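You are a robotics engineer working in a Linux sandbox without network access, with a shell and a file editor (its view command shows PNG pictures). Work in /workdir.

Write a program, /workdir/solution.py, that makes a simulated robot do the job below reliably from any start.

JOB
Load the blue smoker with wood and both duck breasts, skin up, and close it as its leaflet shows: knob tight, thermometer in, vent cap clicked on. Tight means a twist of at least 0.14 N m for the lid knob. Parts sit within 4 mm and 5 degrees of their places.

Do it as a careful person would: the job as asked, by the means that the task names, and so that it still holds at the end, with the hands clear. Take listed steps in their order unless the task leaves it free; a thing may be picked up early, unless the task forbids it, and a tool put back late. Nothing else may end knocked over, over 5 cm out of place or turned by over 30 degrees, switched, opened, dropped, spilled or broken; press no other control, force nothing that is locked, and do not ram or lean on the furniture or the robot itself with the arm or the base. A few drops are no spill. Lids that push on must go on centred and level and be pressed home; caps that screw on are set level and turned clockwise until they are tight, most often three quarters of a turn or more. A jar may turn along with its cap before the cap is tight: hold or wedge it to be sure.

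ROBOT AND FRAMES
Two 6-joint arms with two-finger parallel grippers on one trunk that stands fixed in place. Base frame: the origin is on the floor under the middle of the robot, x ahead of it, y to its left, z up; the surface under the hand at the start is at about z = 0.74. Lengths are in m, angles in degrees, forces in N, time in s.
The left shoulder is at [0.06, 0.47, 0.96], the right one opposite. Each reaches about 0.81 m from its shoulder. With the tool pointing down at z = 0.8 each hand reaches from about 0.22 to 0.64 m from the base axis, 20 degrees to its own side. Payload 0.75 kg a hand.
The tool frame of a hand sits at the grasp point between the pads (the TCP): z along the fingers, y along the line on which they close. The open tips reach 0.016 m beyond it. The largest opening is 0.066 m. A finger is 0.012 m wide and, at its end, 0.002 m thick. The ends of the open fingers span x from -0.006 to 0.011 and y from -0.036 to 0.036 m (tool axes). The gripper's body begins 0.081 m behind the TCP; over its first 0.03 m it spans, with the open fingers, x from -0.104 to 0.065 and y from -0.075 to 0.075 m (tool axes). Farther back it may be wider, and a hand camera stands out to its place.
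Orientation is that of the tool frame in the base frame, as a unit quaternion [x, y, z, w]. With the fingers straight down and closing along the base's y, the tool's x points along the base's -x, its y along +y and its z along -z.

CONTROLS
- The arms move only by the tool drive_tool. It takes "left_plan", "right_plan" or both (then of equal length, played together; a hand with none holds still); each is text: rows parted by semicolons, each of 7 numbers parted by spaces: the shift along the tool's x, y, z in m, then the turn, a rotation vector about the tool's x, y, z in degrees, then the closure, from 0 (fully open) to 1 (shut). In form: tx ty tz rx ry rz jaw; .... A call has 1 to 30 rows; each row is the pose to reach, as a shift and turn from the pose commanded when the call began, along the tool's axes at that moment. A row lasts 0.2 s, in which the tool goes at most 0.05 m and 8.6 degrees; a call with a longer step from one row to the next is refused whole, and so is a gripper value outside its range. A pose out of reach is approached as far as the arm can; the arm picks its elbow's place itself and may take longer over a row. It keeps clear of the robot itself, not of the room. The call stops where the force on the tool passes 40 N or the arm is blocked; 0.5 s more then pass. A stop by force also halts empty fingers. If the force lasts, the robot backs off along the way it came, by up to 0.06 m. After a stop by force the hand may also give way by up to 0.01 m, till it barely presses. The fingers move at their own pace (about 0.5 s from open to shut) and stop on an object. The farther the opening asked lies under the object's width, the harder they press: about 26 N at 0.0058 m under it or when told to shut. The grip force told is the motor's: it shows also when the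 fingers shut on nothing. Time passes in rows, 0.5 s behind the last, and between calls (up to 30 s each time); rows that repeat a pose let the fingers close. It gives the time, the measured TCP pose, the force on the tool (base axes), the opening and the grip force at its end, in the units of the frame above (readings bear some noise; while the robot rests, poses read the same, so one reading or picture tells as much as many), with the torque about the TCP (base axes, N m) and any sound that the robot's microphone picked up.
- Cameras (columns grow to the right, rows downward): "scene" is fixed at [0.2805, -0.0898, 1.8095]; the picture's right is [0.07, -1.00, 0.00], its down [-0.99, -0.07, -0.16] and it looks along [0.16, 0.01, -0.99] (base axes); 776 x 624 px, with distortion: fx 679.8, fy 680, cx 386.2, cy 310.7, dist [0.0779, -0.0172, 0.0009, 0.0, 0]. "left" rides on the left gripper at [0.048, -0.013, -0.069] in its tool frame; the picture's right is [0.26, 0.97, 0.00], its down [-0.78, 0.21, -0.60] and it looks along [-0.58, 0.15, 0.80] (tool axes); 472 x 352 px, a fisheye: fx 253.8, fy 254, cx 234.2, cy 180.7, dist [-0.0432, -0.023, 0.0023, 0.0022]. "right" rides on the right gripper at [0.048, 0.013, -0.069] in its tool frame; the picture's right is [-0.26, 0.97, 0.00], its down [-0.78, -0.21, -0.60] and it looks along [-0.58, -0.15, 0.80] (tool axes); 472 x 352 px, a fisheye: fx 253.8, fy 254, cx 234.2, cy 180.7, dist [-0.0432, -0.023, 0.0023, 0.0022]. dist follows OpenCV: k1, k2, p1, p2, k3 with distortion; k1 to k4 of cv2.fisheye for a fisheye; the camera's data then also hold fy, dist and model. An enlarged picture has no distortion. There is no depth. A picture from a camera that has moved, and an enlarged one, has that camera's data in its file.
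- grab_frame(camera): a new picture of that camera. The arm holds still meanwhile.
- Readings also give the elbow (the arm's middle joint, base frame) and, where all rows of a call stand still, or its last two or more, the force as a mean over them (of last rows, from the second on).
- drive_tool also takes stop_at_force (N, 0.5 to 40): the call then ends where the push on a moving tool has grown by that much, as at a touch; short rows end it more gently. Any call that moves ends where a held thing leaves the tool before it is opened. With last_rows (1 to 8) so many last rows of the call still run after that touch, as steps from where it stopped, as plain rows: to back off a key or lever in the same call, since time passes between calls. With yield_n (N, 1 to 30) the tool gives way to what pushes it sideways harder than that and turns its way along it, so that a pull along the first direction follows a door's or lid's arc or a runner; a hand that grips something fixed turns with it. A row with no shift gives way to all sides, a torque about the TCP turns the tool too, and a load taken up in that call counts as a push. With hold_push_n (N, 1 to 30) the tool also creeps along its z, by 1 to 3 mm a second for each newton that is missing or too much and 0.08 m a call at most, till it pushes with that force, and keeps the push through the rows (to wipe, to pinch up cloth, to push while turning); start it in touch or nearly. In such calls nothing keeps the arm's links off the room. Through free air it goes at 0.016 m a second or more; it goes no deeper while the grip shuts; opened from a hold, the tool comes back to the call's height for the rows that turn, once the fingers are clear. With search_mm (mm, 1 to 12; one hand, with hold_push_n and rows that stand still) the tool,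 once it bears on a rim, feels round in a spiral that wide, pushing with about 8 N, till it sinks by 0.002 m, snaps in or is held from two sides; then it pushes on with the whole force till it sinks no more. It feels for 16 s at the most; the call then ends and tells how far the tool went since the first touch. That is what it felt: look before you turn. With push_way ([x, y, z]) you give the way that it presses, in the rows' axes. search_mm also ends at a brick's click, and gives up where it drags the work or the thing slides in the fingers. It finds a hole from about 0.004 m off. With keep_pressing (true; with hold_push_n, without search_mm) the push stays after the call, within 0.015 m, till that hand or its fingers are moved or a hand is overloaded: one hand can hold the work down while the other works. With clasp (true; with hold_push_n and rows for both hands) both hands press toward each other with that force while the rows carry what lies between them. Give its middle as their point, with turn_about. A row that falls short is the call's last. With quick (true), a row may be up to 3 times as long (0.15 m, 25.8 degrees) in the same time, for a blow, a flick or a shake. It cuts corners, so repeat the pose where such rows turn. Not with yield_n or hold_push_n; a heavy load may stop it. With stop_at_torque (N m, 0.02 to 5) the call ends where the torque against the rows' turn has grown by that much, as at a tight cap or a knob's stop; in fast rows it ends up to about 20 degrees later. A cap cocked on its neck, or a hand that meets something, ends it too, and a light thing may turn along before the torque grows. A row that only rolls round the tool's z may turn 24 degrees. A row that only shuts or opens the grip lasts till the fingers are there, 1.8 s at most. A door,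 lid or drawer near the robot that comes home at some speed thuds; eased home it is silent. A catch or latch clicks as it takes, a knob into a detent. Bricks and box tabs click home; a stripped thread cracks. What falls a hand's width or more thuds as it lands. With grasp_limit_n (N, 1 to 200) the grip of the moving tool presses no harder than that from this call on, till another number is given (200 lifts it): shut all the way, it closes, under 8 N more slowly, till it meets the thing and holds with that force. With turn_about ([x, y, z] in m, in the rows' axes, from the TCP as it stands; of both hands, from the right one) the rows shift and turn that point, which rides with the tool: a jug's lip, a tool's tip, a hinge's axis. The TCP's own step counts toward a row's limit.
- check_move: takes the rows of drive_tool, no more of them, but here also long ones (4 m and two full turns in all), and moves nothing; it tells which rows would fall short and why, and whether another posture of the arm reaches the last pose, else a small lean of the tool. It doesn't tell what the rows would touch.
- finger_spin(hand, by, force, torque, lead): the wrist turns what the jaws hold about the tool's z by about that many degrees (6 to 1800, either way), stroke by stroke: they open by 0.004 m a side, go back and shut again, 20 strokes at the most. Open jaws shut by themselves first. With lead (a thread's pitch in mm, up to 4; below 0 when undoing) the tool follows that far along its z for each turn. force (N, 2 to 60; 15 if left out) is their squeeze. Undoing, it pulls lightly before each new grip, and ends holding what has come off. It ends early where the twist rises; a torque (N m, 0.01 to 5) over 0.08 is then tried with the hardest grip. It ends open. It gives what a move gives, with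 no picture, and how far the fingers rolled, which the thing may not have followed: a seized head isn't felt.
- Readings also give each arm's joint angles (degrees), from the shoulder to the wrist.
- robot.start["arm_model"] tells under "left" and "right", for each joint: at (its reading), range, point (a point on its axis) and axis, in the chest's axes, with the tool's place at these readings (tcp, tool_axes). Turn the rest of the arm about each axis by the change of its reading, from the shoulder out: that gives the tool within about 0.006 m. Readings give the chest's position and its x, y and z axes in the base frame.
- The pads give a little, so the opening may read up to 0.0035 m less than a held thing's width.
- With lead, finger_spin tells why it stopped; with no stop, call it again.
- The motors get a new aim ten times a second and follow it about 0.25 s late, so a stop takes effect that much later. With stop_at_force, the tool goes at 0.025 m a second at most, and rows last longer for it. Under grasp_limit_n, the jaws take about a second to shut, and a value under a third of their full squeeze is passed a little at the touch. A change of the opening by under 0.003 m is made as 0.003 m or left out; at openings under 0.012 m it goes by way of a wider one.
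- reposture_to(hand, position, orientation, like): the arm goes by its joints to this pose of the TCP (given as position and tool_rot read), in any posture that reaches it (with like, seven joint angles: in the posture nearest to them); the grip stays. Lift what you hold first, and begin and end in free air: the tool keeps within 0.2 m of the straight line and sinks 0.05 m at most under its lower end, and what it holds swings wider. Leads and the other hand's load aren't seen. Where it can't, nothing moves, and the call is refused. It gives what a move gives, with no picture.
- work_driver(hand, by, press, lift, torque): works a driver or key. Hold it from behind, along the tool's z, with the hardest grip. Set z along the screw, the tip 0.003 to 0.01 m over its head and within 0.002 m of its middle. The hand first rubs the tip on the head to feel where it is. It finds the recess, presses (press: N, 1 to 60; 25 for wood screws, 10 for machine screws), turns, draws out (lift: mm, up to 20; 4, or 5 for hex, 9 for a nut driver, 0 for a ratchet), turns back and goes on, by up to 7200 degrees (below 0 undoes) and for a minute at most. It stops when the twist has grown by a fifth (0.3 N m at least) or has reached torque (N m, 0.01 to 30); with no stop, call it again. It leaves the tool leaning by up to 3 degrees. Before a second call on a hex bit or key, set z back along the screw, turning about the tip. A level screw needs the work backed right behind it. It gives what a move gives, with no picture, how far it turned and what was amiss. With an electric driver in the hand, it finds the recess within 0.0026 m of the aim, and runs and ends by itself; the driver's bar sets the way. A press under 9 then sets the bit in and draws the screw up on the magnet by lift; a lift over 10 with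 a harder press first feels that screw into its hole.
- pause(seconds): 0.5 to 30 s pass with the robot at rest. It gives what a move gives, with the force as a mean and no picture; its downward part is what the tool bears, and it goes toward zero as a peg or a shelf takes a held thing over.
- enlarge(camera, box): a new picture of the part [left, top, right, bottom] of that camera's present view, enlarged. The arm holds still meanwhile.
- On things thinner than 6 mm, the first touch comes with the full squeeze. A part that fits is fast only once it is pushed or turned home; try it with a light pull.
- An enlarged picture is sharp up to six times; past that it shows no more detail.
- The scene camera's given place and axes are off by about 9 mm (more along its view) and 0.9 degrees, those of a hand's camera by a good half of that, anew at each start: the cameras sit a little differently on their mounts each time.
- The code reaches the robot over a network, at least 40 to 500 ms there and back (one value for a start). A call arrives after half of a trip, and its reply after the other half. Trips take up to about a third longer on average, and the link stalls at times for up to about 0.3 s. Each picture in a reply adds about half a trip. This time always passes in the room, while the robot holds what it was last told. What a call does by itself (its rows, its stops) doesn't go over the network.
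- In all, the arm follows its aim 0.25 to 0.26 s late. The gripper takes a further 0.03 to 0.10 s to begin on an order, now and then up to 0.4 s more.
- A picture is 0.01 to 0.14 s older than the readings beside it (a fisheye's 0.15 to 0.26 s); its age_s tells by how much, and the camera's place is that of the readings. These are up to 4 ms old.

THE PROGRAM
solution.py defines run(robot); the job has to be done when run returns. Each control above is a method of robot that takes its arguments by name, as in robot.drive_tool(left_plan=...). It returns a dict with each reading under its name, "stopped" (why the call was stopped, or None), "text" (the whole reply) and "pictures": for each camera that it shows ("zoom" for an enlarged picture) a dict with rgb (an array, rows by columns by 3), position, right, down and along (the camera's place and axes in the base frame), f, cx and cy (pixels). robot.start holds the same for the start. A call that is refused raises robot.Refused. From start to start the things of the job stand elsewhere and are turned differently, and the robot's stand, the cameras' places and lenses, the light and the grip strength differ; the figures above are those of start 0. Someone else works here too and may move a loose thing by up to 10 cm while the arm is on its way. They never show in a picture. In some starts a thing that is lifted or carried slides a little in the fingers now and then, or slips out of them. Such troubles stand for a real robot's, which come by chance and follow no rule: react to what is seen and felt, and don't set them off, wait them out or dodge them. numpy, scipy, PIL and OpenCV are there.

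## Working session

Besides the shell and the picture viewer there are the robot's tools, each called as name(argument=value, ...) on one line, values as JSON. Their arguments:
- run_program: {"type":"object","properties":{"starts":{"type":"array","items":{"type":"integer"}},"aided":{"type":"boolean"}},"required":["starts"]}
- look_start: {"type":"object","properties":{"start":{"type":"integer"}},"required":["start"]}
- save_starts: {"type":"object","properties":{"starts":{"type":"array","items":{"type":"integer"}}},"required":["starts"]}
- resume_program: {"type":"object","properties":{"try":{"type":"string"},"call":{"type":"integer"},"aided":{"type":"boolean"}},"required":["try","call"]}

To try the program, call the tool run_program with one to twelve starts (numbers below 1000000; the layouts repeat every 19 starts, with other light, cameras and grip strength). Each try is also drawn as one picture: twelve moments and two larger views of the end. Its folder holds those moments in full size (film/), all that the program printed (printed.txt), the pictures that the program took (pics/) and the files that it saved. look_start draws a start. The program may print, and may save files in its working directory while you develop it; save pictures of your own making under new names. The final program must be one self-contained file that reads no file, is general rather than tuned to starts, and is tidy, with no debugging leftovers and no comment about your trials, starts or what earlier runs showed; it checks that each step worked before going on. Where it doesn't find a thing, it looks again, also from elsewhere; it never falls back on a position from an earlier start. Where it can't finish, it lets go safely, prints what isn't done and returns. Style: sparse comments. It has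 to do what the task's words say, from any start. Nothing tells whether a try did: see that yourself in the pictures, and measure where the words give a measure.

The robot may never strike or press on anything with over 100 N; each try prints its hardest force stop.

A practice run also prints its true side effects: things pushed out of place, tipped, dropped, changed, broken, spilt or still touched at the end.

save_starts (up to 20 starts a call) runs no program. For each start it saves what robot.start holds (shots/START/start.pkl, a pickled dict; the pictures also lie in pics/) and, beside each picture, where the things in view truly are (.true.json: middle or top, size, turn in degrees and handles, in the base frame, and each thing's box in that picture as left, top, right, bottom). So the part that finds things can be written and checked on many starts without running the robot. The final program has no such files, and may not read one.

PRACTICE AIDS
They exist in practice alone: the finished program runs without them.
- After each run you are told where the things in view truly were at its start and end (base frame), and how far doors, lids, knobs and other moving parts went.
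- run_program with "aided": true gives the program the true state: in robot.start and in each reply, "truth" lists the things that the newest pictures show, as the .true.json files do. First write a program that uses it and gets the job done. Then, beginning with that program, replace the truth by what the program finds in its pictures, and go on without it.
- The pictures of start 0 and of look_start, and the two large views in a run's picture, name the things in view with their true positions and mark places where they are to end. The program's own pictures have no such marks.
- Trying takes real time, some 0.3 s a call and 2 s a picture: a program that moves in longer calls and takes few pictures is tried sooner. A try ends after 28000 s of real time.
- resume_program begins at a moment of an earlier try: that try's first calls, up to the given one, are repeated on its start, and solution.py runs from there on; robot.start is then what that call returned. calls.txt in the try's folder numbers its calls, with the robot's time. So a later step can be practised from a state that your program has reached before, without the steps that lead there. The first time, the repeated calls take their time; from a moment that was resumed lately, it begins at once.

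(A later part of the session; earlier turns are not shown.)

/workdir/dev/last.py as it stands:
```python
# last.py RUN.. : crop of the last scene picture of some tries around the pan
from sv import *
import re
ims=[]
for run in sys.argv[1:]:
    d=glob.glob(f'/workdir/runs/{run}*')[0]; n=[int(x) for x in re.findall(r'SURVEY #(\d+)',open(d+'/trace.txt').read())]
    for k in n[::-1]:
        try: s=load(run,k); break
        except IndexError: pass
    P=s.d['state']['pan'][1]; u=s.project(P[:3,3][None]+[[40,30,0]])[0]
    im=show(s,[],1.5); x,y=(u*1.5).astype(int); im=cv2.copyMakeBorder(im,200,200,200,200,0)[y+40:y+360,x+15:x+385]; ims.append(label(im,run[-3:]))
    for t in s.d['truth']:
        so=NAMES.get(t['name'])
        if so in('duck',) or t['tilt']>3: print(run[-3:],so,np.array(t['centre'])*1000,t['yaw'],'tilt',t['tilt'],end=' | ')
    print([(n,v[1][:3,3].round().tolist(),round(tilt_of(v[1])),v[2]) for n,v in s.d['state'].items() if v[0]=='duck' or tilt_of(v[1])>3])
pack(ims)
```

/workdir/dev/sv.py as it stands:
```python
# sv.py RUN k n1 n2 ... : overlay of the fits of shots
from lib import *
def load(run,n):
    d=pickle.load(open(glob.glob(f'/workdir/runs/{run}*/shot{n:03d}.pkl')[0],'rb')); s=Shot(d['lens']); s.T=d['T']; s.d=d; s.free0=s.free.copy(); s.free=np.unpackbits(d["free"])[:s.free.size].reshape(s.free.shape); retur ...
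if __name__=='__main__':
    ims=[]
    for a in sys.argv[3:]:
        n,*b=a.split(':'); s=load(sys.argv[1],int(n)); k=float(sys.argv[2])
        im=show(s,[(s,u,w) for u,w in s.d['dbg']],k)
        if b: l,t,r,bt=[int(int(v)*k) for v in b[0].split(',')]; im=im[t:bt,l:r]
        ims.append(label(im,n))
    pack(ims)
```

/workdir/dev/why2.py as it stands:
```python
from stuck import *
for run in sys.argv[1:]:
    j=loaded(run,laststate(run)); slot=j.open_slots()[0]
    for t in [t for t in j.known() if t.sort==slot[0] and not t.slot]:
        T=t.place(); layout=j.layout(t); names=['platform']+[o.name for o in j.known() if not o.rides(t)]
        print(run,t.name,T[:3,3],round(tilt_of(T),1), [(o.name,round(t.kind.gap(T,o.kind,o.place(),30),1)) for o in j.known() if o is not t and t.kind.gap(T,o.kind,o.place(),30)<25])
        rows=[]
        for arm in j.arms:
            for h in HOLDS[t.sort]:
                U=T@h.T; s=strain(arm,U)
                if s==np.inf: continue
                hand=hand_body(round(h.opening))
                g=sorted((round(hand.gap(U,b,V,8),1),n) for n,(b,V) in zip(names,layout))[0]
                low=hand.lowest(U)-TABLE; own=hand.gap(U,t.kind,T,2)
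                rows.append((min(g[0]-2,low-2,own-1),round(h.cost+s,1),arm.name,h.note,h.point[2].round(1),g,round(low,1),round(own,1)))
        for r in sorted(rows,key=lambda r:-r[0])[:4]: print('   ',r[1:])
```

run_program(starts=[235,236,237,238,239,240,241,242,243,244,245,246], aided=true)

```text
start 235: the program ran to its end; ended at 859 s after 625 calls; force stops 0; side effects: none; picture: runs/065_start235/film.png
truly, at the start (base frame, m): smoker pan middle [0.596, 0.068, 0.771], turned -81.0 degrees; cherry wood block middle [0.358, -0.097, 0.748], turned 112.0 degrees; cherry wood block middle [0.451, -0.285, 0.748], turned -169.0 degrees; cherry wood block middle [0.365, -0.152, 0.748], turned 63.0 degrees; drip guard middle [0.604, -0.093, 0.758], turned -94.0 degrees; wire smoker grid middle [0.599, -0.249, 0.755], turned -85.0 degrees; cured duck breast middle [0.41, 0.262, 0.761], turned -94.0 degrees; cured duck breast middle [0.406, 0.118, 0.761], turned -90.0 degrees; smoker lid middle [0.597, 0.245, 0.766], turned -90.0 degrees; lid thermometer middle [0.426, -0.021, 0.772], turned -90.0 degrees; lid knob middle [0.298, -0.074, 0.754], turned -139.0 degrees; vent cap middle [0.425, -0.061, 0.788], turned 90.0 degrees; narrow meat board middle [0.408, 0.19, 0.744], turned -92.0 degrees; thermometer stand middle [0.426, -0.039, 0.76], turned -90.0 degrees; smoked duck chunk middle [0.449, -0.374, 0.762], turned 99.0 degrees; smoked duck chunk middle [0.523, -0.374, 0.762], turned 90.0 degrees
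truly, at the end (base frame, m): smoker pan middle [0.294, -0.04, 0.771], turned -89.0 degrees; drip guard middle [0.294, -0.04, 0.762], turned -89.0 degrees; wire smoker grid middle [0.296, -0.04, 0.801], turned 91.0 degrees; cured duck breast middle [0.341, -0.04, 0.803], turned -90.0 degrees; cured duck breast middle [0.246, -0.042, 0.803], turned -89.0 degrees; smoker lid middle [0.597, 0.245, 0.766], turned -90.0 degrees; lid thermometer middle [0.426, -0.183, 0.772], turned -90.0 degrees; lid knob middle [0.288, -0.158, 0.754], turned -139.0 degrees; vent cap middle [0.426, -0.223, 0.788], turned 90.0 degrees
Setback: the fingers meet something beside the guard.
Setback: forced drop of the duck.
Setback: forced drop of the duck.
Ducks are in.

start 236: the program ran to its end; ended at 1037 s after 697 calls; force stops 0; side effects: none; picture: runs/065_start236/film.png
truly, at the start (base frame, m): smoker pan middle [0.586, -0.045, 0.771], turned -91.0 degrees; cherry wood block middle [0.399, -0.071, 0.748], turned 2.0 degrees; cherry wood block middle [0.344, -0.223, 0.748], turned 157.0 degrees; cherry wood block middle [0.325, -0.124, 0.748], turned 43.0 degrees; drip guard middle [0.593, -0.188, 0.758], turned -90.0 degrees; wire smoker grid middle [0.592, -0.342, 0.755], turned -84.0 degrees; cured duck breast middle [0.416, 0.175, 0.761], turned -93.0 degrees; cured duck breast middle [0.414, 0.031, 0.761], turned -89.0 degrees; smoker lid middle [0.596, 0.12, 0.766], turned -89.0 degrees; lid thermometer middle [0.449, -0.158, 0.772], turned -97.0 degrees; lid knob middle [0.337, -0.286, 0.754], turned -13.0 degrees; vent cap middle [0.444, -0.198, 0.788], turned 83.0 degrees; narrow meat board middle [0.415, 0.103, 0.744], turned -91.0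 degrees; thermometer stand middle [0.447, -0.176, 0.76], turned -97.0 degrees; smoked duck chunk middle [0.449, -0.474, 0.762], turned 99.0 degrees; smoked duck chunk middle [0.523, -0.474, 0.762], turned 90.0 degrees
truly, at the end (base frame, m): smoker pan middle [0.304, -0.122, 0.771], turned -91.0 degrees; drip guard middle [0.304, -0.122, 0.762], turned -91.0 degrees; wire smoker grid middle [0.305, -0.121, 0.801], turned -91.0 degrees; cured duck breast middle [0.257, -0.121, 0.803], turned -91.0 degrees; cured duck breast middle [0.352, -0.123, 0.803], turned -91.0 degrees; smoker lid middle [0.596, 0.12, 0.766], turned -89.0 degrees; lid thermometer middle [0.433, -0.26, 0.772], turned -90.0 degrees; lid knob middle [0.337, -0.286, 0.754], turned -13.0 degrees; vent cap middle [0.433, -0.3, 0.788], turned 90.0 degrees
Setback: the right arm stopped: stopped in row 8 (right hand): the held thing left the tool; the commanded pose is now the measured one.
Setback: the right arm stopped: stopped in row 13 (right hand): the held thing left the tool; the commanded pose is now the measured one.
Setback: forced drop of the duck.
Setback: forced drop of the duck.
Ducks are in.

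start 237: the program ran to its end; ended at 943 s after 647 calls; force stops 0; side effects: none; picture: runs/065_start237/film.png
truly, at the start (base frame, m): smoker pan middle [0.587, 0.174, 0.771], turned -95.0 degrees; cherry wood block middle [0.433, -0.103, 0.748], turned 140.0 degrees; cherry wood block middle [0.326, 0.055, 0.748], turned 137.0 degrees; cherry wood block middle [0.339, -0.156, 0.748], turned -48.0 degrees; drip guard middle [0.582, -0.001, 0.758], turned -90.0 degrees; wire smoker grid middle [0.589, -0.149, 0.755], turned -91.0 degrees; cured duck breast middle [0.401, 0.362, 0.761], turned -106.0 degrees; cured duck breast middle [0.367, 0.222, 0.761], turned -102.0 degrees; smoker lid middle [0.605, 0.365, 0.766], turned -92.0 degrees; lid thermometer middle [0.431, 0.082, 0.772], turned -86.0 degrees; lid knob middle [0.287, -0.075, 0.754], turned -60.0 degrees; vent cap middle [0.434, 0.043, 0.788], turned 94.0 degrees; narrow meat board middle [0.384, 0.292, 0.744], turned -104.0 degrees; thermometer stand middle [0.432, 0.064, 0.76], turned -86.0 degrees; smoked duck chunk middle [0.449, -0.274, 0.762], turned 99.0 degrees; smoked duck chunk middle [0.523, -0.274, 0.762], turned 90.0 degrees
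truly, at the end (base frame, m): smoker pan middle [0.3, 0.001, 0.771], turned -91.0 degrees; drip guard middle [0.301, 0.002, 0.762], turned -91.0 degrees; wire smoker grid middle [0.299, 0.003, 0.801], turned -91.0 degrees; cured duck breast middle [0.346, 0.0, 0.803], turned -91.0 degrees; cured duck breast middle [0.253, 0.001, 0.803], turned -91.0 degrees; smoker lid middle [0.605, 0.365, 0.766], turned -92.0 degrees; lid thermometer middle [0.429, 0.158, 0.772], turned -89.0 degrees; lid knob middle [0.25, -0.132, 0.754], turned -61.0 degrees; vent cap middle [0.43, 0.118, 0.788], turned 92.0 degrees
Setback: forced drop of the duck.
Setback: forced drop of the duck.
Ducks are in.

start 238: the program ran to its end; ended at 890 s after 571 calls; force stops 0; side effects: none; picture: runs/065_start238/film.png
truly, at the start (base frame, m): smoker pan middle [0.593, 0.182, 0.771], turned -91.0 degrees; cherry wood block middle [0.465, -0.001, 0.748], turned 74.0 degrees; cherry wood block middle [0.325, 0.206, 0.748], turned -179.0 degrees; cherry wood block middle [0.452, -0.198, 0.748], turned -40.0 degrees; drip guard middle [0.599, 0.024, 0.758], turned -93.0 degrees; wire smoker grid middle [0.62, -0.139, 0.755], turned -95.0 degrees; cured duck breast middle [0.438, 0.34, 0.761], turned -93.0 degrees; cured duck breast middle [0.435, 0.196, 0.761], turned -89.0 degrees; smoker lid middle [0.603, 0.366, 0.766], turned -92.0 degrees; lid thermometer middle [0.389, 0.066, 0.772], turned -104.0 degrees; lid knob middle [0.373, -0.228, 0.754], turned -172.0 degrees; vent cap middle [0.379, 0.027, 0.788], turned 76.0 degrees; narrow meat board middle [0.436, 0.268, 0.744], turned -91.0 degrees; thermometer stand middle [0.384, 0.048, 0.76], turned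 -104.0 degrees; smoked duck chunk middle [0.449, -0.274, 0.762], turned 99.0 degrees; smoked duck chunk middle [0.523, -0.274, 0.762], turned 90.0 degrees
truly, at the end (base frame, m): smoker pan middle [0.303, 0.021, 0.771], turned -91.0 degrees; drip guard middle [0.303, 0.021, 0.762], turned -91.0 degrees; wire smoker grid middle [0.302, 0.022, 0.801], turned -91.0 degrees; cured duck breast middle [0.349, 0.021, 0.803], turned -91.0 degrees; cured duck breast middle [0.256, 0.021, 0.803], turned -91.0 degrees; smoker lid middle [0.603, 0.366, 0.766], turned -92.0 degrees; lid thermometer middle [0.266, 0.191, 0.772], turned -90.0 degrees; lid knob middle [0.373, -0.228, 0.754], turned -172.0 degrees; vent cap middle [0.266, 0.151, 0.788], turned 90.0 degrees; thermometer stand middle [0.266, 0.173, 0.76], turned -90.0 degrees
Setback: the grid is not where it was.
Setback: forced drop of the duck.
Setback: forced drop of the duck.
Ducks are in.

start 239: the program ran to its end; ended at 940 s after 667 calls; force stops 0; side effects: none; picture: runs/065_start239/film.png
truly, at the start (base frame, m): smoker pan middle [0.596, 0.059, 0.771], turned -92.0 degrees; cherry wood block middle [0.312, 0.049, 0.748], turned -174.0 degrees; cherry wood block middle [0.28, 0.0, 0.748], turned -4.0 degrees; cherry wood block middle [0.35, -0.242, 0.748], turned 172.0 degrees; drip guard middle [0.576, -0.1, 0.758], turned -99.0 degrees; wire smoker grid middle [0.549, -0.265, 0.755], turned -90.0 degrees; cured duck breast middle [0.419, 0.246, 0.761], turned -95.0 degrees; cured duck breast middle [0.411, 0.102, 0.761], turned -91.0 degrees; smoker lid middle [0.595, 0.245, 0.766], turned -77.0 degrees; lid thermometer middle [0.427, -0.014, 0.772],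 turned -92.0 degrees; lid knob middle [0.296, -0.327, 0.754], turned 75.0 degrees; vent cap middle [0.426, -0.054, 0.788], turned 88.0 degrees; thermometer stand middle [0.427, -0.032, 0.76], turned -92.0 degrees; narrow meat board middle [0.415, 0.174, 0.744], turned -93.0 degrees; smoked duck chunk middle [0.449, -0.374, 0.762], turned 99.0 degrees; smoked duck chunk middle [0.523, -0.374, 0.762], turned 90.0 degrees
truly, at the end (base frame, m): smoker pan middle [0.3, -0.057, 0.771], turned -89.0 degrees; drip guard middle [0.3, -0.057, 0.762], turned -89.0 degrees; wire smoker grid middle [0.301, -0.056, 0.801], turned 91.0 degrees; cured duck breast middle [0.253, -0.057, 0.803], turned -89.0 degrees; cured duck breast middle [0.346, -0.058, 0.803], turned -90.0 degrees; smoker lid middle [0.595, 0.245, 0.766], turned -77.0 degrees; lid thermometer middle [0.35, -0.328, 0.772], turned -90.0 degrees; lid knob middle [0.296, -0.327, 0.754], turned 75.0 degrees; vent cap middle [0.35, -0.368, 0.788], turned 90.0 degrees; thermometer stand middle [0.35, -0.346, 0.76], turned -90.0 degrees
Setback: the duck is not where it was.
Setback: forced drop of the duck.
Setback: forced drop of the duck.
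Ducks are in.

start 240: the program ran to its end; ended at 864 s after 590 calls; force stops 0; side effects: none; picture: runs/065_start240/film.png
truly, at the start (base frame, m): smoker pan middle [0.605, 0.167, 0.771], turned -89.0 degrees; cherry wood block middle [0.369, -0.054, 0.748], turned 169.0 degrees; cherry wood block middle [0.405, -0.194, 0.748], turned -90.0 degrees; cherry wood block middle [0.34, -0.269, 0.748], turned 113.0 degrees; drip guard middle [0.604, 0.016, 0.758], turned -91.0 degrees; wire smoker grid middle [0.615, -0.156, 0.755], turned -95.0 degrees; cured duck breast middle [0.382, 0.371, 0.761], turned -84.0 degrees; cured duck breast middle [0.403, 0.228, 0.761], turned -80.0 degrees; smoker lid middle [0.594, 0.33, 0.766], turned -84.0 degrees; lid thermometer middle [0.457, 0.04, 0.772], turned -93.0 degrees; lid knob middle [0.275, 0.119, 0.754], turned 153.0 degrees; vent cap middle [0.455, 0.0, 0.788], turned 87.0 degrees; narrow meat board middle [0.392, 0.3, 0.744], turned -82.0 degrees; thermometer stand middle [0.456, 0.022, 0.76], turned -93.0 degrees; smoked duck chunk middle [0.449, -0.274, 0.762], turned 99.0 degrees; smoked duck chunk middle [0.523, -0.274, 0.762], turned 90.0 degrees
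truly, at the end (base frame, m): smoker pan middle [0.295, -0.002, 0.771], turned -89.0 degrees; drip guard middle [0.295, -0.003, 0.762], turned -89.0 degrees; wire smoker grid middle [0.295, -0.002, 0.801], turned -89.0 degrees; cured duck breast middle [0.248, -0.004, 0.803], turned -90.0 degrees; cured duck breast middle [0.341, -0.002, 0.803], turned -89.0 degrees; smoker lid middle [0.594, 0.33, 0.766], turned -84.0 degrees; lid thermometer middle [0.288, 0.238, 0.772], turned -90.0 degrees; lid knob middle [0.275, 0.119, 0.754], turned 153.0 degrees; vent cap middle [0.288, 0.198, 0.788], turned 90.0 degrees; thermometer stand middle [0.288, 0.22, 0.76], turned -90.0 degrees
Setback: the pan is not where it was.
Setback: forced drop of the duck.
Setback: forced drop of the duck.
Ducks are in.

start 241: the program ran to its end; ended at 811 s after 596 calls; force stops 0; side effects: none; picture: runs/065_start241/film.png
truly, at the start (base frame, m): smoker pan middle [0.604, 0.157, 0.771], turned -88.0 degrees; cherry wood block middle [0.426, -0.151, 0.748], turned 155.0 degrees; cherry wood block middle [0.356, -0.145, 0.748], turned -119.0 degrees; cherry wood block middle [0.29, -0.219, 0.748], turned 53.0 degrees; drip guard middle [0.589, 0.012, 0.758], turned -91.0 degrees; wire smoker grid middle [0.618, -0.152, 0.755], turned -90.0 degrees; cured duck breast middle [0.383, 0.341, 0.761], turned -92.0 degrees; cured duck breast middle [0.382, 0.197, 0.761], turned -88.0 degrees; smoker lid middle [0.594, 0.328, 0.766], turned -98.0 degrees; lid thermometer middle [0.406, 0.074, 0.772], turned -60.0 degrees; lid knob middle [0.352, -0.046, 0.754], turned -124.0 degrees; vent cap middle [0.426, 0.039, 0.788], turned 120.0 degrees; narrow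 meat board middle [0.382, 0.269, 0.744], turned -90.0 degrees; thermometer stand middle [0.415, 0.058, 0.76], turned -60.0 degrees; smoked duck chunk middle [0.449, -0.274, 0.762], turned 99.0 degrees; smoked duck chunk middle [0.523, -0.274, 0.762], turned 90.0 degrees
truly, at the end (base frame, m): smoker pan middle [0.303, -0.003, 0.771], turned -89.0 degrees; drip guard middle [0.304, -0.003, 0.762], turned -90.0 degrees; wire smoker grid middle [0.304, -0.002, 0.801], turned -89.0 degrees; cured duck breast middle [0.35, -0.002, 0.803], turned -89.0 degrees; cured duck breast middle [0.255, -0.003, 0.803], turned -90.0 degrees; smoker lid middle [0.594, 0.328, 0.766], turned -98.0 degrees; lid thermometer middle [0.262, 0.15, 0.772], turned -91.0 degrees; lid knob middle [0.279, -0.137, 0.754], turned -123.0 degrees; vent cap middle [0.262, 0.11, 0.788], turned 89.0 degrees; thermometer stand middle [0.262, 0.132, 0.76], turned -91.0 degrees
Setback: forced drop of the duck.
Setback: forced drop of the duck.
Ducks are in.

start 242: the program ran to its end; ended at 1124 s after 672 calls; force stops 0; side effects: none; picture: runs/065_start242/film.png
truly, at the start (base frame, m): smoker pan middle [0.603, 0.168, 0.771], turned -93.0 degrees; cherry wood block middle [0.355, -0.147, 0.748], turned 89.0 degrees; cherry wood block middle [0.433, -0.037, 0.748], turned -65.0 degrees; cherry wood block middle [0.329, -0.257, 0.748], turned -77.0 degrees; drip guard middle [0.585, 0.006, 0.758], turned -95.0 degrees; wire smoker grid middle [0.57, -0.152, 0.755], turned -86.0 degrees; cured duck breast middle [0.399, 0.337, 0.761], turned -106.0 degrees; cured duck breast middle [0.365, 0.197, 0.761], turned -102.0 degrees; smoker lid middle [0.587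, 0.355, 0.766], turned -92.0 degrees; lid thermometer middle [0.39, 0.078, 0.772], turned -61.0 degrees; lid knob middle [0.276, -0.031, 0.754], turned 84.0 degrees; vent cap middle [0.409, 0.043, 0.788], turned 119.0 degrees; thermometer stand middle [0.399, 0.062, 0.76], turned -61.0 degrees; smoked duck chunk middle [0.449, -0.274, 0.762], turned 99.0 degrees; narrow meat board middle [0.382, 0.267, 0.744], turned -104.0 degrees; smoked duck chunk middle [0.523, -0.274, 0.762], turned 90.0 degrees
truly, at the end (base frame, m): smoker pan middle [0.3, -0.005, 0.771], turned -89.0 degrees; drip guard middle [0.301, -0.004, 0.762], turned -90.0 degrees; wire smoker grid middle [0.301, -0.003, 0.801], turned -89.0 degrees; cured duck breast middle [0.347, -0.003, 0.803], turned -89.0 degrees; cured duck breast middle [0.316, 0.101, 0.783], turned -130.0 degrees; smoker lid middle [0.587, 0.355, 0.766], turned -92.0 degrees; lid thermometer middle [0.264, 0.148, 0.772], turned -90.0 degrees; lid knob middle [0.28, -0.138, 0.754], turned 84.0 degrees; vent cap middle [0.265, 0.108, 0.788], turned 90.0 degrees; thermometer stand middle [0.265, 0.13, 0.76], turned -90.0 degrees
Setback: forced drop of the duck.
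Setback: forced drop of the duck.
Setback: no hand can move the duck.
Setback: no hand can move the duck.
Setback: no hand can move the duck.
Setback: no hand can move the duck.
Setback: no hand can move the duck.
Setback: no hand can move the duck.
Not done: put in the duck, put in the lid, put in the knob, put in the cap, put in the thermometer, tighten the knob, click the cap on, put the stand back.

start 243: the program ran to its end; ended at 1712 s after 1270 calls; force stops 0; side effects: none; picture: runs/065_start243/film.png
truly, at the start (base frame, m): smoker pan middle [0.599, 0.066, 0.771], turned -82.0 degrees; cherry wood block middle [0.313, -0.303, 0.748], turned 30.0 degrees; cherry wood block middle [0.396, -0.091, 0.748], turned -89.0 degrees; cherry wood block middle [0.353, -0.224, 0.748], turned 93.0 degrees; drip guard middle [0.615, -0.093, 0.758], turned -89.0 degrees; wire smoker grid middle [0.607, -0.252, 0.755], turned -90.0 degrees; cured duck breast middle [0.376, 0.236, 0.761], turned -83.0 degrees; cured duck breast middle [0.398, 0.094, 0.761], turned -79.0 degrees; smoker lid middle [0.596, 0.255, 0.766], turned -89.0 degrees; lid thermometer middle [0.466, -0.065, 0.772], turned -106.0 degrees; lid knob middle [0.368, -0.162, 0.754], turned -32.0 degrees; vent cap middle [0.455, -0.103, 0.788], turned 74.0 degrees; thermometer stand middle [0.461, -0.082, 0.76], turned -106.0 degrees; narrow meat board middle [0.387, 0.165, 0.744], turned -81.0 degrees; smoked duck chunk middle [0.449, -0.374, 0.762], turned 99.0 degrees; smoked duck chunk middle [0.523, -0.374, 0.762], turned 90.0 degrees
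truly, at the end (base frame, m): smoker pan middle [0.294, -0.058, 0.771], turned -89.0 degrees; drip guard middle [0.294, -0.057, 0.762], turned -89.0 degrees; wire smoker grid middle [0.295, -0.057, 0.801], turned -89.0 degrees; cured duck breast middle [0.246, -0.06, 0.803], turned -90.0 degrees; cured duck breast middle [0.34, -0.057, 0.803], turned -89.0 degrees; smoker lid middle [0.596, 0.255, 0.766], turned -89.0 degrees; lid thermometer middle [0.427, -0.224, 0.772], turned -90.0 degrees; lid knob middle [0.276, -0.197, 0.754], turned -32.0 degrees; vent cap middle [0.426, -0.264, 0.788], turned 90.0 degrees
Setback: the right arm stopped: stopped in row 7 (right hand): the held thing left the tool; the commanded pose is now the measured one.
Setback: forced drop of the duck.
Setback: forced drop of the duck.
The duck is 3.6 mm and 1.4 degrees off its place.
Ducks are in.

start 244: the program ran to its end; ended at 945 s after 641 calls; force stops 0; side effects: none; picture: runs/065_start244/film.png
truly, at the start (base frame, m): smoker pan middle [0.606, 0.178, 0.771], turned -85.0 degrees; cherry wood block middle [0.413, -0.064, 0.748], turned 129.0 degrees; cherry wood block middle [0.328, -0.035, 0.748], turned 4.0 degrees; cherry wood block middle [0.327, -0.093, 0.748], turned 99.0 degrees; drip guard middle [0.6, 0.013, 0.758], turned -90.0 degrees; wire smoker grid middle [0.57, -0.133, 0.755], turned -92.0 degrees; cured duck breast middle [0.369, 0.344, 0.761], turned -85.0 degrees; cured duck breast middle [0.387, 0.201, 0.761], turned -81.0 degrees; smoker lid middle [0.597, 0.347, 0.766], turned -92.0 degrees; lid thermometer middle [0.418, 0.04, 0.772], turned -98.0 degrees; lid knob middle [0.289, 0.028, 0.754], turned 68.0 degrees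; vent cap middle [0.413, 0.0, 0.788], turned 82.0 degrees; thermometer stand middle [0.416, 0.022, 0.76], turned -98.0 degrees; smoked duck chunk middle [0.449, -0.274, 0.762], turned 99.0 degrees; smoked duck chunk middle [0.523, -0.274, 0.762], turned 90.0 degrees; narrow meat board middle [0.378, 0.273, 0.744], turned -83.0 degrees
truly, at the end (base frame, m): smoker pan middle [0.301, 0.02, 0.771], turned -91.0 degrees; drip guard middle [0.301, 0.021, 0.762], turned 90.0 degrees; wire smoker grid middle [0.302, 0.021, 0.801], turned -91.0 degrees; cured duck breast middle [0.333, 0.145, 0.753], turned -86.0 degrees; cured duck breast middle [0.349, 0.02, 0.803], turned -92.0 degrees; smoker lid middle [0.597, 0.347, 0.766], turned -92.0 degrees; lid thermometer middle [0.285, 0.19, 0.772], turned -90.0 degrees; lid knob middle [0.263, -0.098, 0.754], turned 69.0 degrees; vent cap middle [0.284, 0.15, 0.788], turned 90.0 degrees; thermometer stand middle [0.284, 0.172, 0.76], turned -90.0 degrees
Setback: forced drop of the duck.
Setback: forced drop of the duck.
Setback: no hand can move the duck.
Setback: no hand can move the duck.
Setback: no hand can move the duck.
Setback: no hand can move the duck.
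Setback: no hand can move the duck.
Setback: no hand can move the duck.
Setback: no hand can move the duck.
Not done: put in the duck, put in the lid, put in the knob, put in the cap, put in the thermometer, tighten the knob, click the cap on, put the stand back.

start 245: the program ran to its end; ended at 987 s after 695 calls; force stops 0; side effects: none; picture: runs/065_start245/film.png
truly, at the start (base frame, m): smoker pan middle [0.608, 0.077, 0.771], turned -90.0 degrees; cherry wood block middle [0.365, -0.125, 0.748], turned 10.0 degrees; cherry wood block middle [0.309, -0.303, 0.748], turned -113.0 degrees; cherry wood block middle [0.444, -0.17, 0.748], turned 41.0 degrees; drip guard middle [0.611, -0.098, 0.758], turned -81.0 degrees; wire smoker grid middle [0.616, -0.251, 0.755], turned 91.0 degrees; cured duck breast middle [0.358, 0.196, 0.761], turned -93.0 degrees; cured duck breast middle [0.356, 0.052, 0.761], turned -89.0 degrees; smoker lid middle [0.593, 0.253, 0.766], turned -99.0 degrees; lid thermometer middle [0.439, -0.046, 0.772], turned -99.0 degrees; lid knob middle [0.38, -0.258, 0.754], turned 130.0 degrees; vent cap middle [0.433, -0.086, 0.788], turned 81.0 degrees; thermometer stand middle [0.436, -0.064, 0.76], turned -99.0 degrees; smoked duck chunk middle [0.449, -0.374, 0.762], turned 99.0 degrees; narrow meat board middle [0.357, 0.124, 0.744], turned -91.0 degrees; smoked duck chunk middle [0.523, -0.374, 0.762], turned 90.0 degrees
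truly, at the end (base frame, m): smoker pan middle [0.301, -0.099, 0.771], turned -90.0 degrees; drip guard middle [0.301, -0.098, 0.762], turned -90.0 degrees; wire smoker grid middle [0.3, -0.098, 0.801], turned 90.0 degrees; cured duck breast middle [0.254, -0.099, 0.803], turned -90.0 degrees; cured duck breast middle [0.348, -0.099, 0.803], turned -90.0 degrees; smoker lid middle [0.593, 0.253, 0.766], turned -99.0 degrees; lid thermometer middle [0.43, -0.24, 0.772], turned -89.0 degrees; lid knob middle [0.38, -0.258, 0.754], turned 130.0 degrees; vent cap middle [0.43, -0.28, 0.788], turned 91.0 degrees; narrow meat board middle [0.357, 0.124, 0.744], turned -91.0 degrees
Setback: forced drop of the duck.
Setback: the duck is not where it was.
Setback: the duck is not where it was.
The duck is 7.6 mm and 3.4 degrees off its place.
Setback: forced drop of the duck.
Ducks are in.

start 246: the program ran to its end; ended at 1021 s after 594 calls; force stops 0; side effects: none; picture: runs/065_start246/film.png
truly, at the start (base frame, m): smoker pan middle [0.587, -0.032, 0.771], turned -92.0 degrees; cherry wood block middle [0.335, 0.024, 0.748], turned 103.0 degrees; cherry wood block middle [0.419, -0.367, 0.748], turned -87.0 degrees; cherry wood block middle [0.431, -0.259, 0.748], turned 137.0 degrees; drip guard middle [0.597, -0.188, 0.758], turned -90.0 degrees; wire smoker grid middle [0.587, -0.348, 0.755], turned -81.0 degrees; cured duck breast middle [0.431, 0.152, 0.761], turned -92.0 degrees; cured duck breast middle [0.431, 0.008, 0.761], turned -88.0 degrees; smoker lid middle [0.59, 0.167, 0.766], turned -85.0 degrees; lid thermometer middle [0.403, -0.147, 0.772], turned -126.0 degrees; lid knob middle [0.306, -0.259, 0.754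], turned -52.0 degrees; vent cap middle [0.379, -0.179, 0.788], turned 54.0 degrees; narrow meat board middle [0.431, 0.08, 0.744], turned -90.0 degrees; thermometer stand middle [0.392, -0.162, 0.76], turned -126.0 degrees; smoked duck chunk middle [0.449, -0.474, 0.762], turned 99.0 degrees
truly, at the end (base frame, m): smoker pan middle [0.291, -0.145, 0.771], turned -90.0 degrees; drip guard middle [0.291, -0.146, 0.762], turned -90.0 degrees; wire smoker grid middle [0.292, -0.144, 0.801], turned -89.0 degrees; cured duck breast middle [0.246, -0.144, 0.803], turned -90.0 degrees; cured duck breast middle [0.339, -0.147, 0.803], turned -91.0 degrees; smoker lid middle [0.59, 0.167, 0.766], turned -85.0 degrees; lid thermometer middle [0.256, 0.018, 0.772], turned -91.0 degrees; lid knob middle [0.306, -0.259, 0.754], turned -52.0 degrees; vent cap middle [0.256, -0.021, 0.788], turned 90.0 degrees; thermometer stand middle [0.255, 0.0, 0.76], turned -90.0 degrees
Setback: the grid is not seen in the hand.
Setback: forced drop of the duck.
Setback: forced drop of the duck.
Ducks are in.
```

```bash
cd /workdir/dev; python3 why2.py 065_start242 065_start244 2>&1 | sed 's/np.float64//g'; python3 last.py 065_start242 065_start244 065_start243 065_start245; cat rep.sh tr.sh; grep -h "GRASP duck\|FORCED\|  bed\|MERIT duck" ../runs/065_start243/printed.txt | cut -c1-140 | head -60
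```

```text
065_start242 duck 2 [310.39  92.26 775.08] 42.7 [('pan', (-0.3)), ('stand', (-0.1)), ('cap', (8.9)), ('guard', (21.8)), ('grid', (9.7)), ('board', (-1.1)), ('duck 1', (19.1))]
    ((12.9), 'left', (1, 26, 4.5), (9.0), ((1.8), 'stand'), (12.5), 2)
    ((24.1), 'left', (0, 20, 4.5), (13.6), ((1.7), 'stand'), (21.6), 2)
    ((12.0), 'left', (1, 21, 4.5), (8.6), ((1.4), 'stand'), (21.0), 2)
    ((23.1), 'left', (0, 15, 4.5), (13.2), ((1.4), 'stand'), (30.1), 2)
065_start244 duck 1 [327.19 146.96 740.  ] 0.0 [('pan', (1.9)), ('stand', (2.0)), ('thermometer', (23.1)), ('cap', (20.8)), ('guard', (14.4)), ('grid', (24.8)), ('board', (4.1))]
    ((22.0), 'left', (0, 20, 4.5), (13.6), ((-9.8), 'stand'), (12.0), 2)
    ((4.2), 'left', (-1, 21, 4.5), (5.6), ((-9.9), 'stand'), (0.7), 2)
    ((4.7), 'left', (179, 21, 4.5), (5.6), ((-9.9), 'stand'), (0.7), 2)
    ((11.2), 'left', (-1, 21, 4.5), (8.6), ((-9.9), 'stand'), (3.7), 2)
242 duck [347.  -3. 803.] -89.0 tilt 0 | 242 duck [316. 101. 783.] -130.0 tilt 44 | [('duck 1', [343.0, -4.0, 790.0], 0, 'pan'), ('duck 2', [310.0, 92.0, 775.0], 43, None)]
244 duck [333. 145. 753.] -86.0 tilt 0 | 244 duck [349.  20. 803.] -92.0 tilt 0 | [('duck 1', [327.0, 147.0, 740.0], 0, None), ('duck 2', [344.0, 22.0, 790.0], 0, 'pan')]
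243 duck [246. -60. 803.] -90.0 tilt 0 | 243 duck [340. -57. 803.] -89.0 tilt 0 | [('duck 1', [339.0, -58.0, 789.0], 1, 'pan'), ('duck 2', [246.0, -59.0, 790.0], 0, 'pan')]
245 duck [254. -99. 803.] -90.0 tilt 0 | 245 duck [348. -99. 803.] -90.0 tilt 0 | [('duck 1', [343.0, -99.0, 790.0], 0, 'pan'), ('duck 2', [251.0, -98.0, 790.0], 0, 'pan')]
#!/bin/bash
# rep.sh RUNDIRPREFIX : short report
for d in /workdir/runs/$1*; do echo "== $d"; grep -E "GRASP|REST|INSPECT|!!!|END|STROKE|twist|stopped" $d/trace.txt | sed -E 's/([0-9]\.[0-9])[0-9]+/\1/g; s/ +/ /g' | cut -c1-${2:-110}; done
#!/bin/bash
# tr.sh RUN from to [regex] [cols]
awk -v a=$2 -v b=$3 '$1>=a && $1<=b' /workdir/runs/$1*/trace.txt | grep -E "${4:-.}" | sed -E 's/([0-9]\.[0-9]{2})[0-9]+/\1/g; s/ +/ /g; s/\[ /[/g' | cut -c1-${5:-170}
```

View /workdir/dev/v.png

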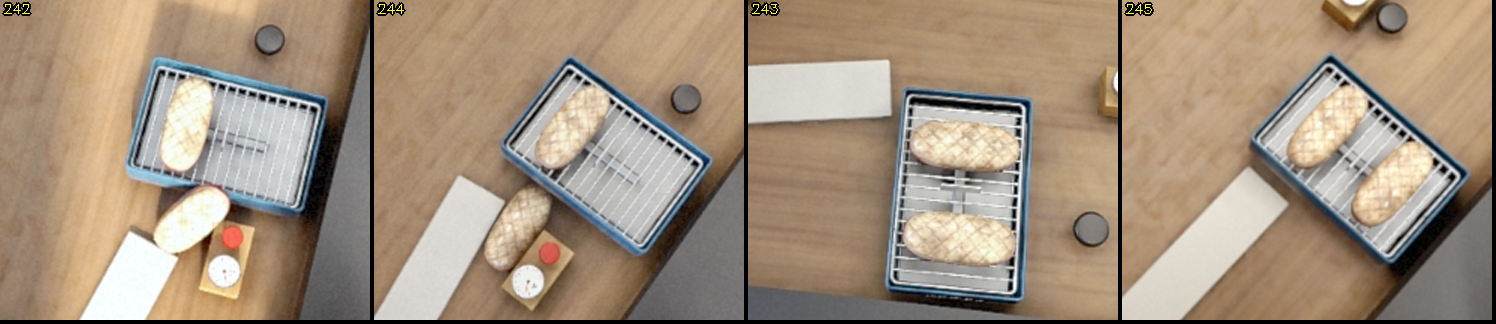

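```bash
cd /workdir/dev; grep -hE "GRASP|FORCED|  bed|!!!|MERIT" ../runs/065_start243/trace.txt | sed -E 's/([0-9]\.[0-9])[0-9]+/\1/g; s/ +/ /g' | cut -c1-110 | sed -n '15,110p'; echo; grep -hE "GRASP duck|FORCED|  bed|!!!|INSPECT duck" ../runs/065_start245/trace.txt | sed -E 's/([0-9]\.[0-9])[0-9]+/\1/g; s/ +/ /g' | cut -c1-110
```

```text
87 GRASP block 3 right (177, 15, 8) [397.3 -93.2 739.9]
115 GRASP guard right (90, 35, 10) [616.4 -96.8 740.2]
134 !!! the right arm stopped: stopped in row 7 (right hand): the held thing left the tool; the commanded pose
141 MERIT guard 0.6 0.3
141 GRASP guard right (90, 40, 10) [619.1 -98.8 740. ]
174 GRASP pan left (92, 45, 8) [601.7 62.9 740. ]
194 GRASP pan right (90, 40, 8) [592.5 -24.7 740. ]
217 GRASP pan right (0, 15, 7) [582.7 -59.6 740. ]
241 GRASP pan right (0, 5, 7) [344. -62.6 740. ]
266 GRASP block 2 right (87, 0, 8) [ 353.6 -226.1 740. ]
306 GRASP block 1 right (177, 0, 8) [ 312.9 -305. 739.8]
344 GRASP block 3 left (87, 5, 8) [306.6 69.5 739.8]
400 GRASP guard right (-90, 0, 10) [ 307. -463.5 739.9]
465 GRASP grid right (0, 15, 10) [ 606.9 -255.3 740.3]
505 GRASP duck 2 left (0, 15, 8) [376.9 234.5 747.9]
520 FORCED DROP duck 0.4 [360.5 119. 828.1]
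522 !!! forced drop of the duck 
532 MERIT duck 2 0.8 0.3
533 GRASP duck 1 left (0, 20, 8) [397.9 92.6 748. ]
550 FORCED DROP duck 0.6 [359.4 -6.7 830.4]
552 !!! forced drop of the duck 
563 bed [358.7 -4.7 798.4] 12.3
563 MERIT duck 1 0.7 0.3
564 GRASP duck 1 right (180, 5, 8) [358.7 -4.7 798.4]
622 GRASP duck 1 right (180, 3, 4.5) [339. -54.6 789.6]
653 GRASP duck 2 right (0, 160, 7) [301.6 101. 765. ]
696 MERIT duck 2 0.8 0.3
697 GRASP duck 2 right (0, 175, 7) [ 319.6 -335.3 764.9]
733 MERIT duck 2 0.7 0.3
734 GRASP duck 2 right (0, 175, 7) [ 320.8 -332.5 764.9]
770 MERIT duck 2 0.8 0.3
771 GRASP duck 2 right (0, 175, 7) [ 307.7 -334.4 764.9]
804 MERIT duck 2 0.8 0.3
805 GRASP duck 2 right (0, 175, 7) [ 321.8 -320.2 765. ]
837 MERIT duck 2 0.8 0.3
838 GRASP duck 2 right (0, 175, 7) [ 320.5 -334.8 764.9]
871 MERIT duck 2 0.8 0.3
872 GRASP duck 2 right (0, 175, 7) [ 322.7 -334.3 764.9]
907 MERIT duck 2 0.8 0.3
908 GRASP duck 2 right (0, 175, 7) [ 320.8 -333.8 764.9]
942 MERIT duck 2 0.8 0.3
943 GRASP duck 2 right (0, 175, 7) [ 320.9 -334.8 764.9]
976 MERIT duck 2 0.8 0.3
977 GRASP duck 2 right (0, 175, 7) [ 320.5 -334.4 764.9]
1012 MERIT duck 2 0.8 0.3
1013 GRASP duck 2 right (0, 175, 7) [ 321.5 -334.2 764.9]
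1046 MERIT duck 2 0.8 0.3
1047 GRASP duck 2 right (0, 175, 7) [ 321.9 -335.2 764.9]
1076 MERIT duck 2 0.8 0.3
1077 GRASP duck 2 right (0, 175, 7) [ 321.7 -335.1 764.9]
1110 MERIT duck 2 0.8 0.3
1111 GRASP duck 2 right (0, 175, 7) [ 320.7 -335. 764.9]
1143 MERIT duck 2 0.8 0.3
1144 GRASP duck 2 right (0, 175, 7) [ 323. -333.9 765. ]
1181 MERIT duck 2 0.8 0.3
1182 GRASP duck 2 right (0, 135, 7) [ 320.8 -334.6 764.9]
1220 MERIT duck 2 0.6 0.3
1221 GRASP duck 2 right (180, 0, 4.5) [ 496.7 -185. 740. ]

480 GRASP duck 1 right (0, 15, 8) [354.1 50.8 748. ]
501 FORCED DROP duck 0.4 [350.2 -15.2 816. ]
503 !!! forced drop of the duck 
512 bed [351. -0.7 778.7] 31.6
514 GRASP duck 1 right (180, 0, 8) [352.1 2.1 750.4]
521 !!! the duck is not where it was 
527 GRASP duck 1 right (180, 5, 8) [350.7 1.6 751. ]
532 !!! the duck is not where it was 
541 GRASP duck 1 right (180, 6, 8) [350.7 1.6 751. ]
582 INSPECT duck 1 0.4 [-7.3 49. 49.5] 7.6 3.4
582 GRASP duck 1 right (-180, 6, 8) [346.7 -91.9 789.7]
616 INSPECT duck 1 0.5 [ 0.4 46.3 49.5] 0.5 0.4
616 GRASP duck 2 left (0, 15, 8) [356.9 196.2 748. ]
634 FORCED DROP duck 0.4 [306.5 59.7 842.5]
636 !!! forced drop of the duck 
648 INSPECT duck 1 0.5 [ 0.5 46.3 49.5] 0.6 0.4
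648 GRASP duck 2 right (-179, 12, 8) [294.9 62.6 740. ]
695 INSPECT duck 1 0.5 [ 0.5 46.3 49.5] 0.6 0.4
695 INSPECT duck 2 0.5 [ 0.3 -47.1 49.5] 0.6 0.2
```

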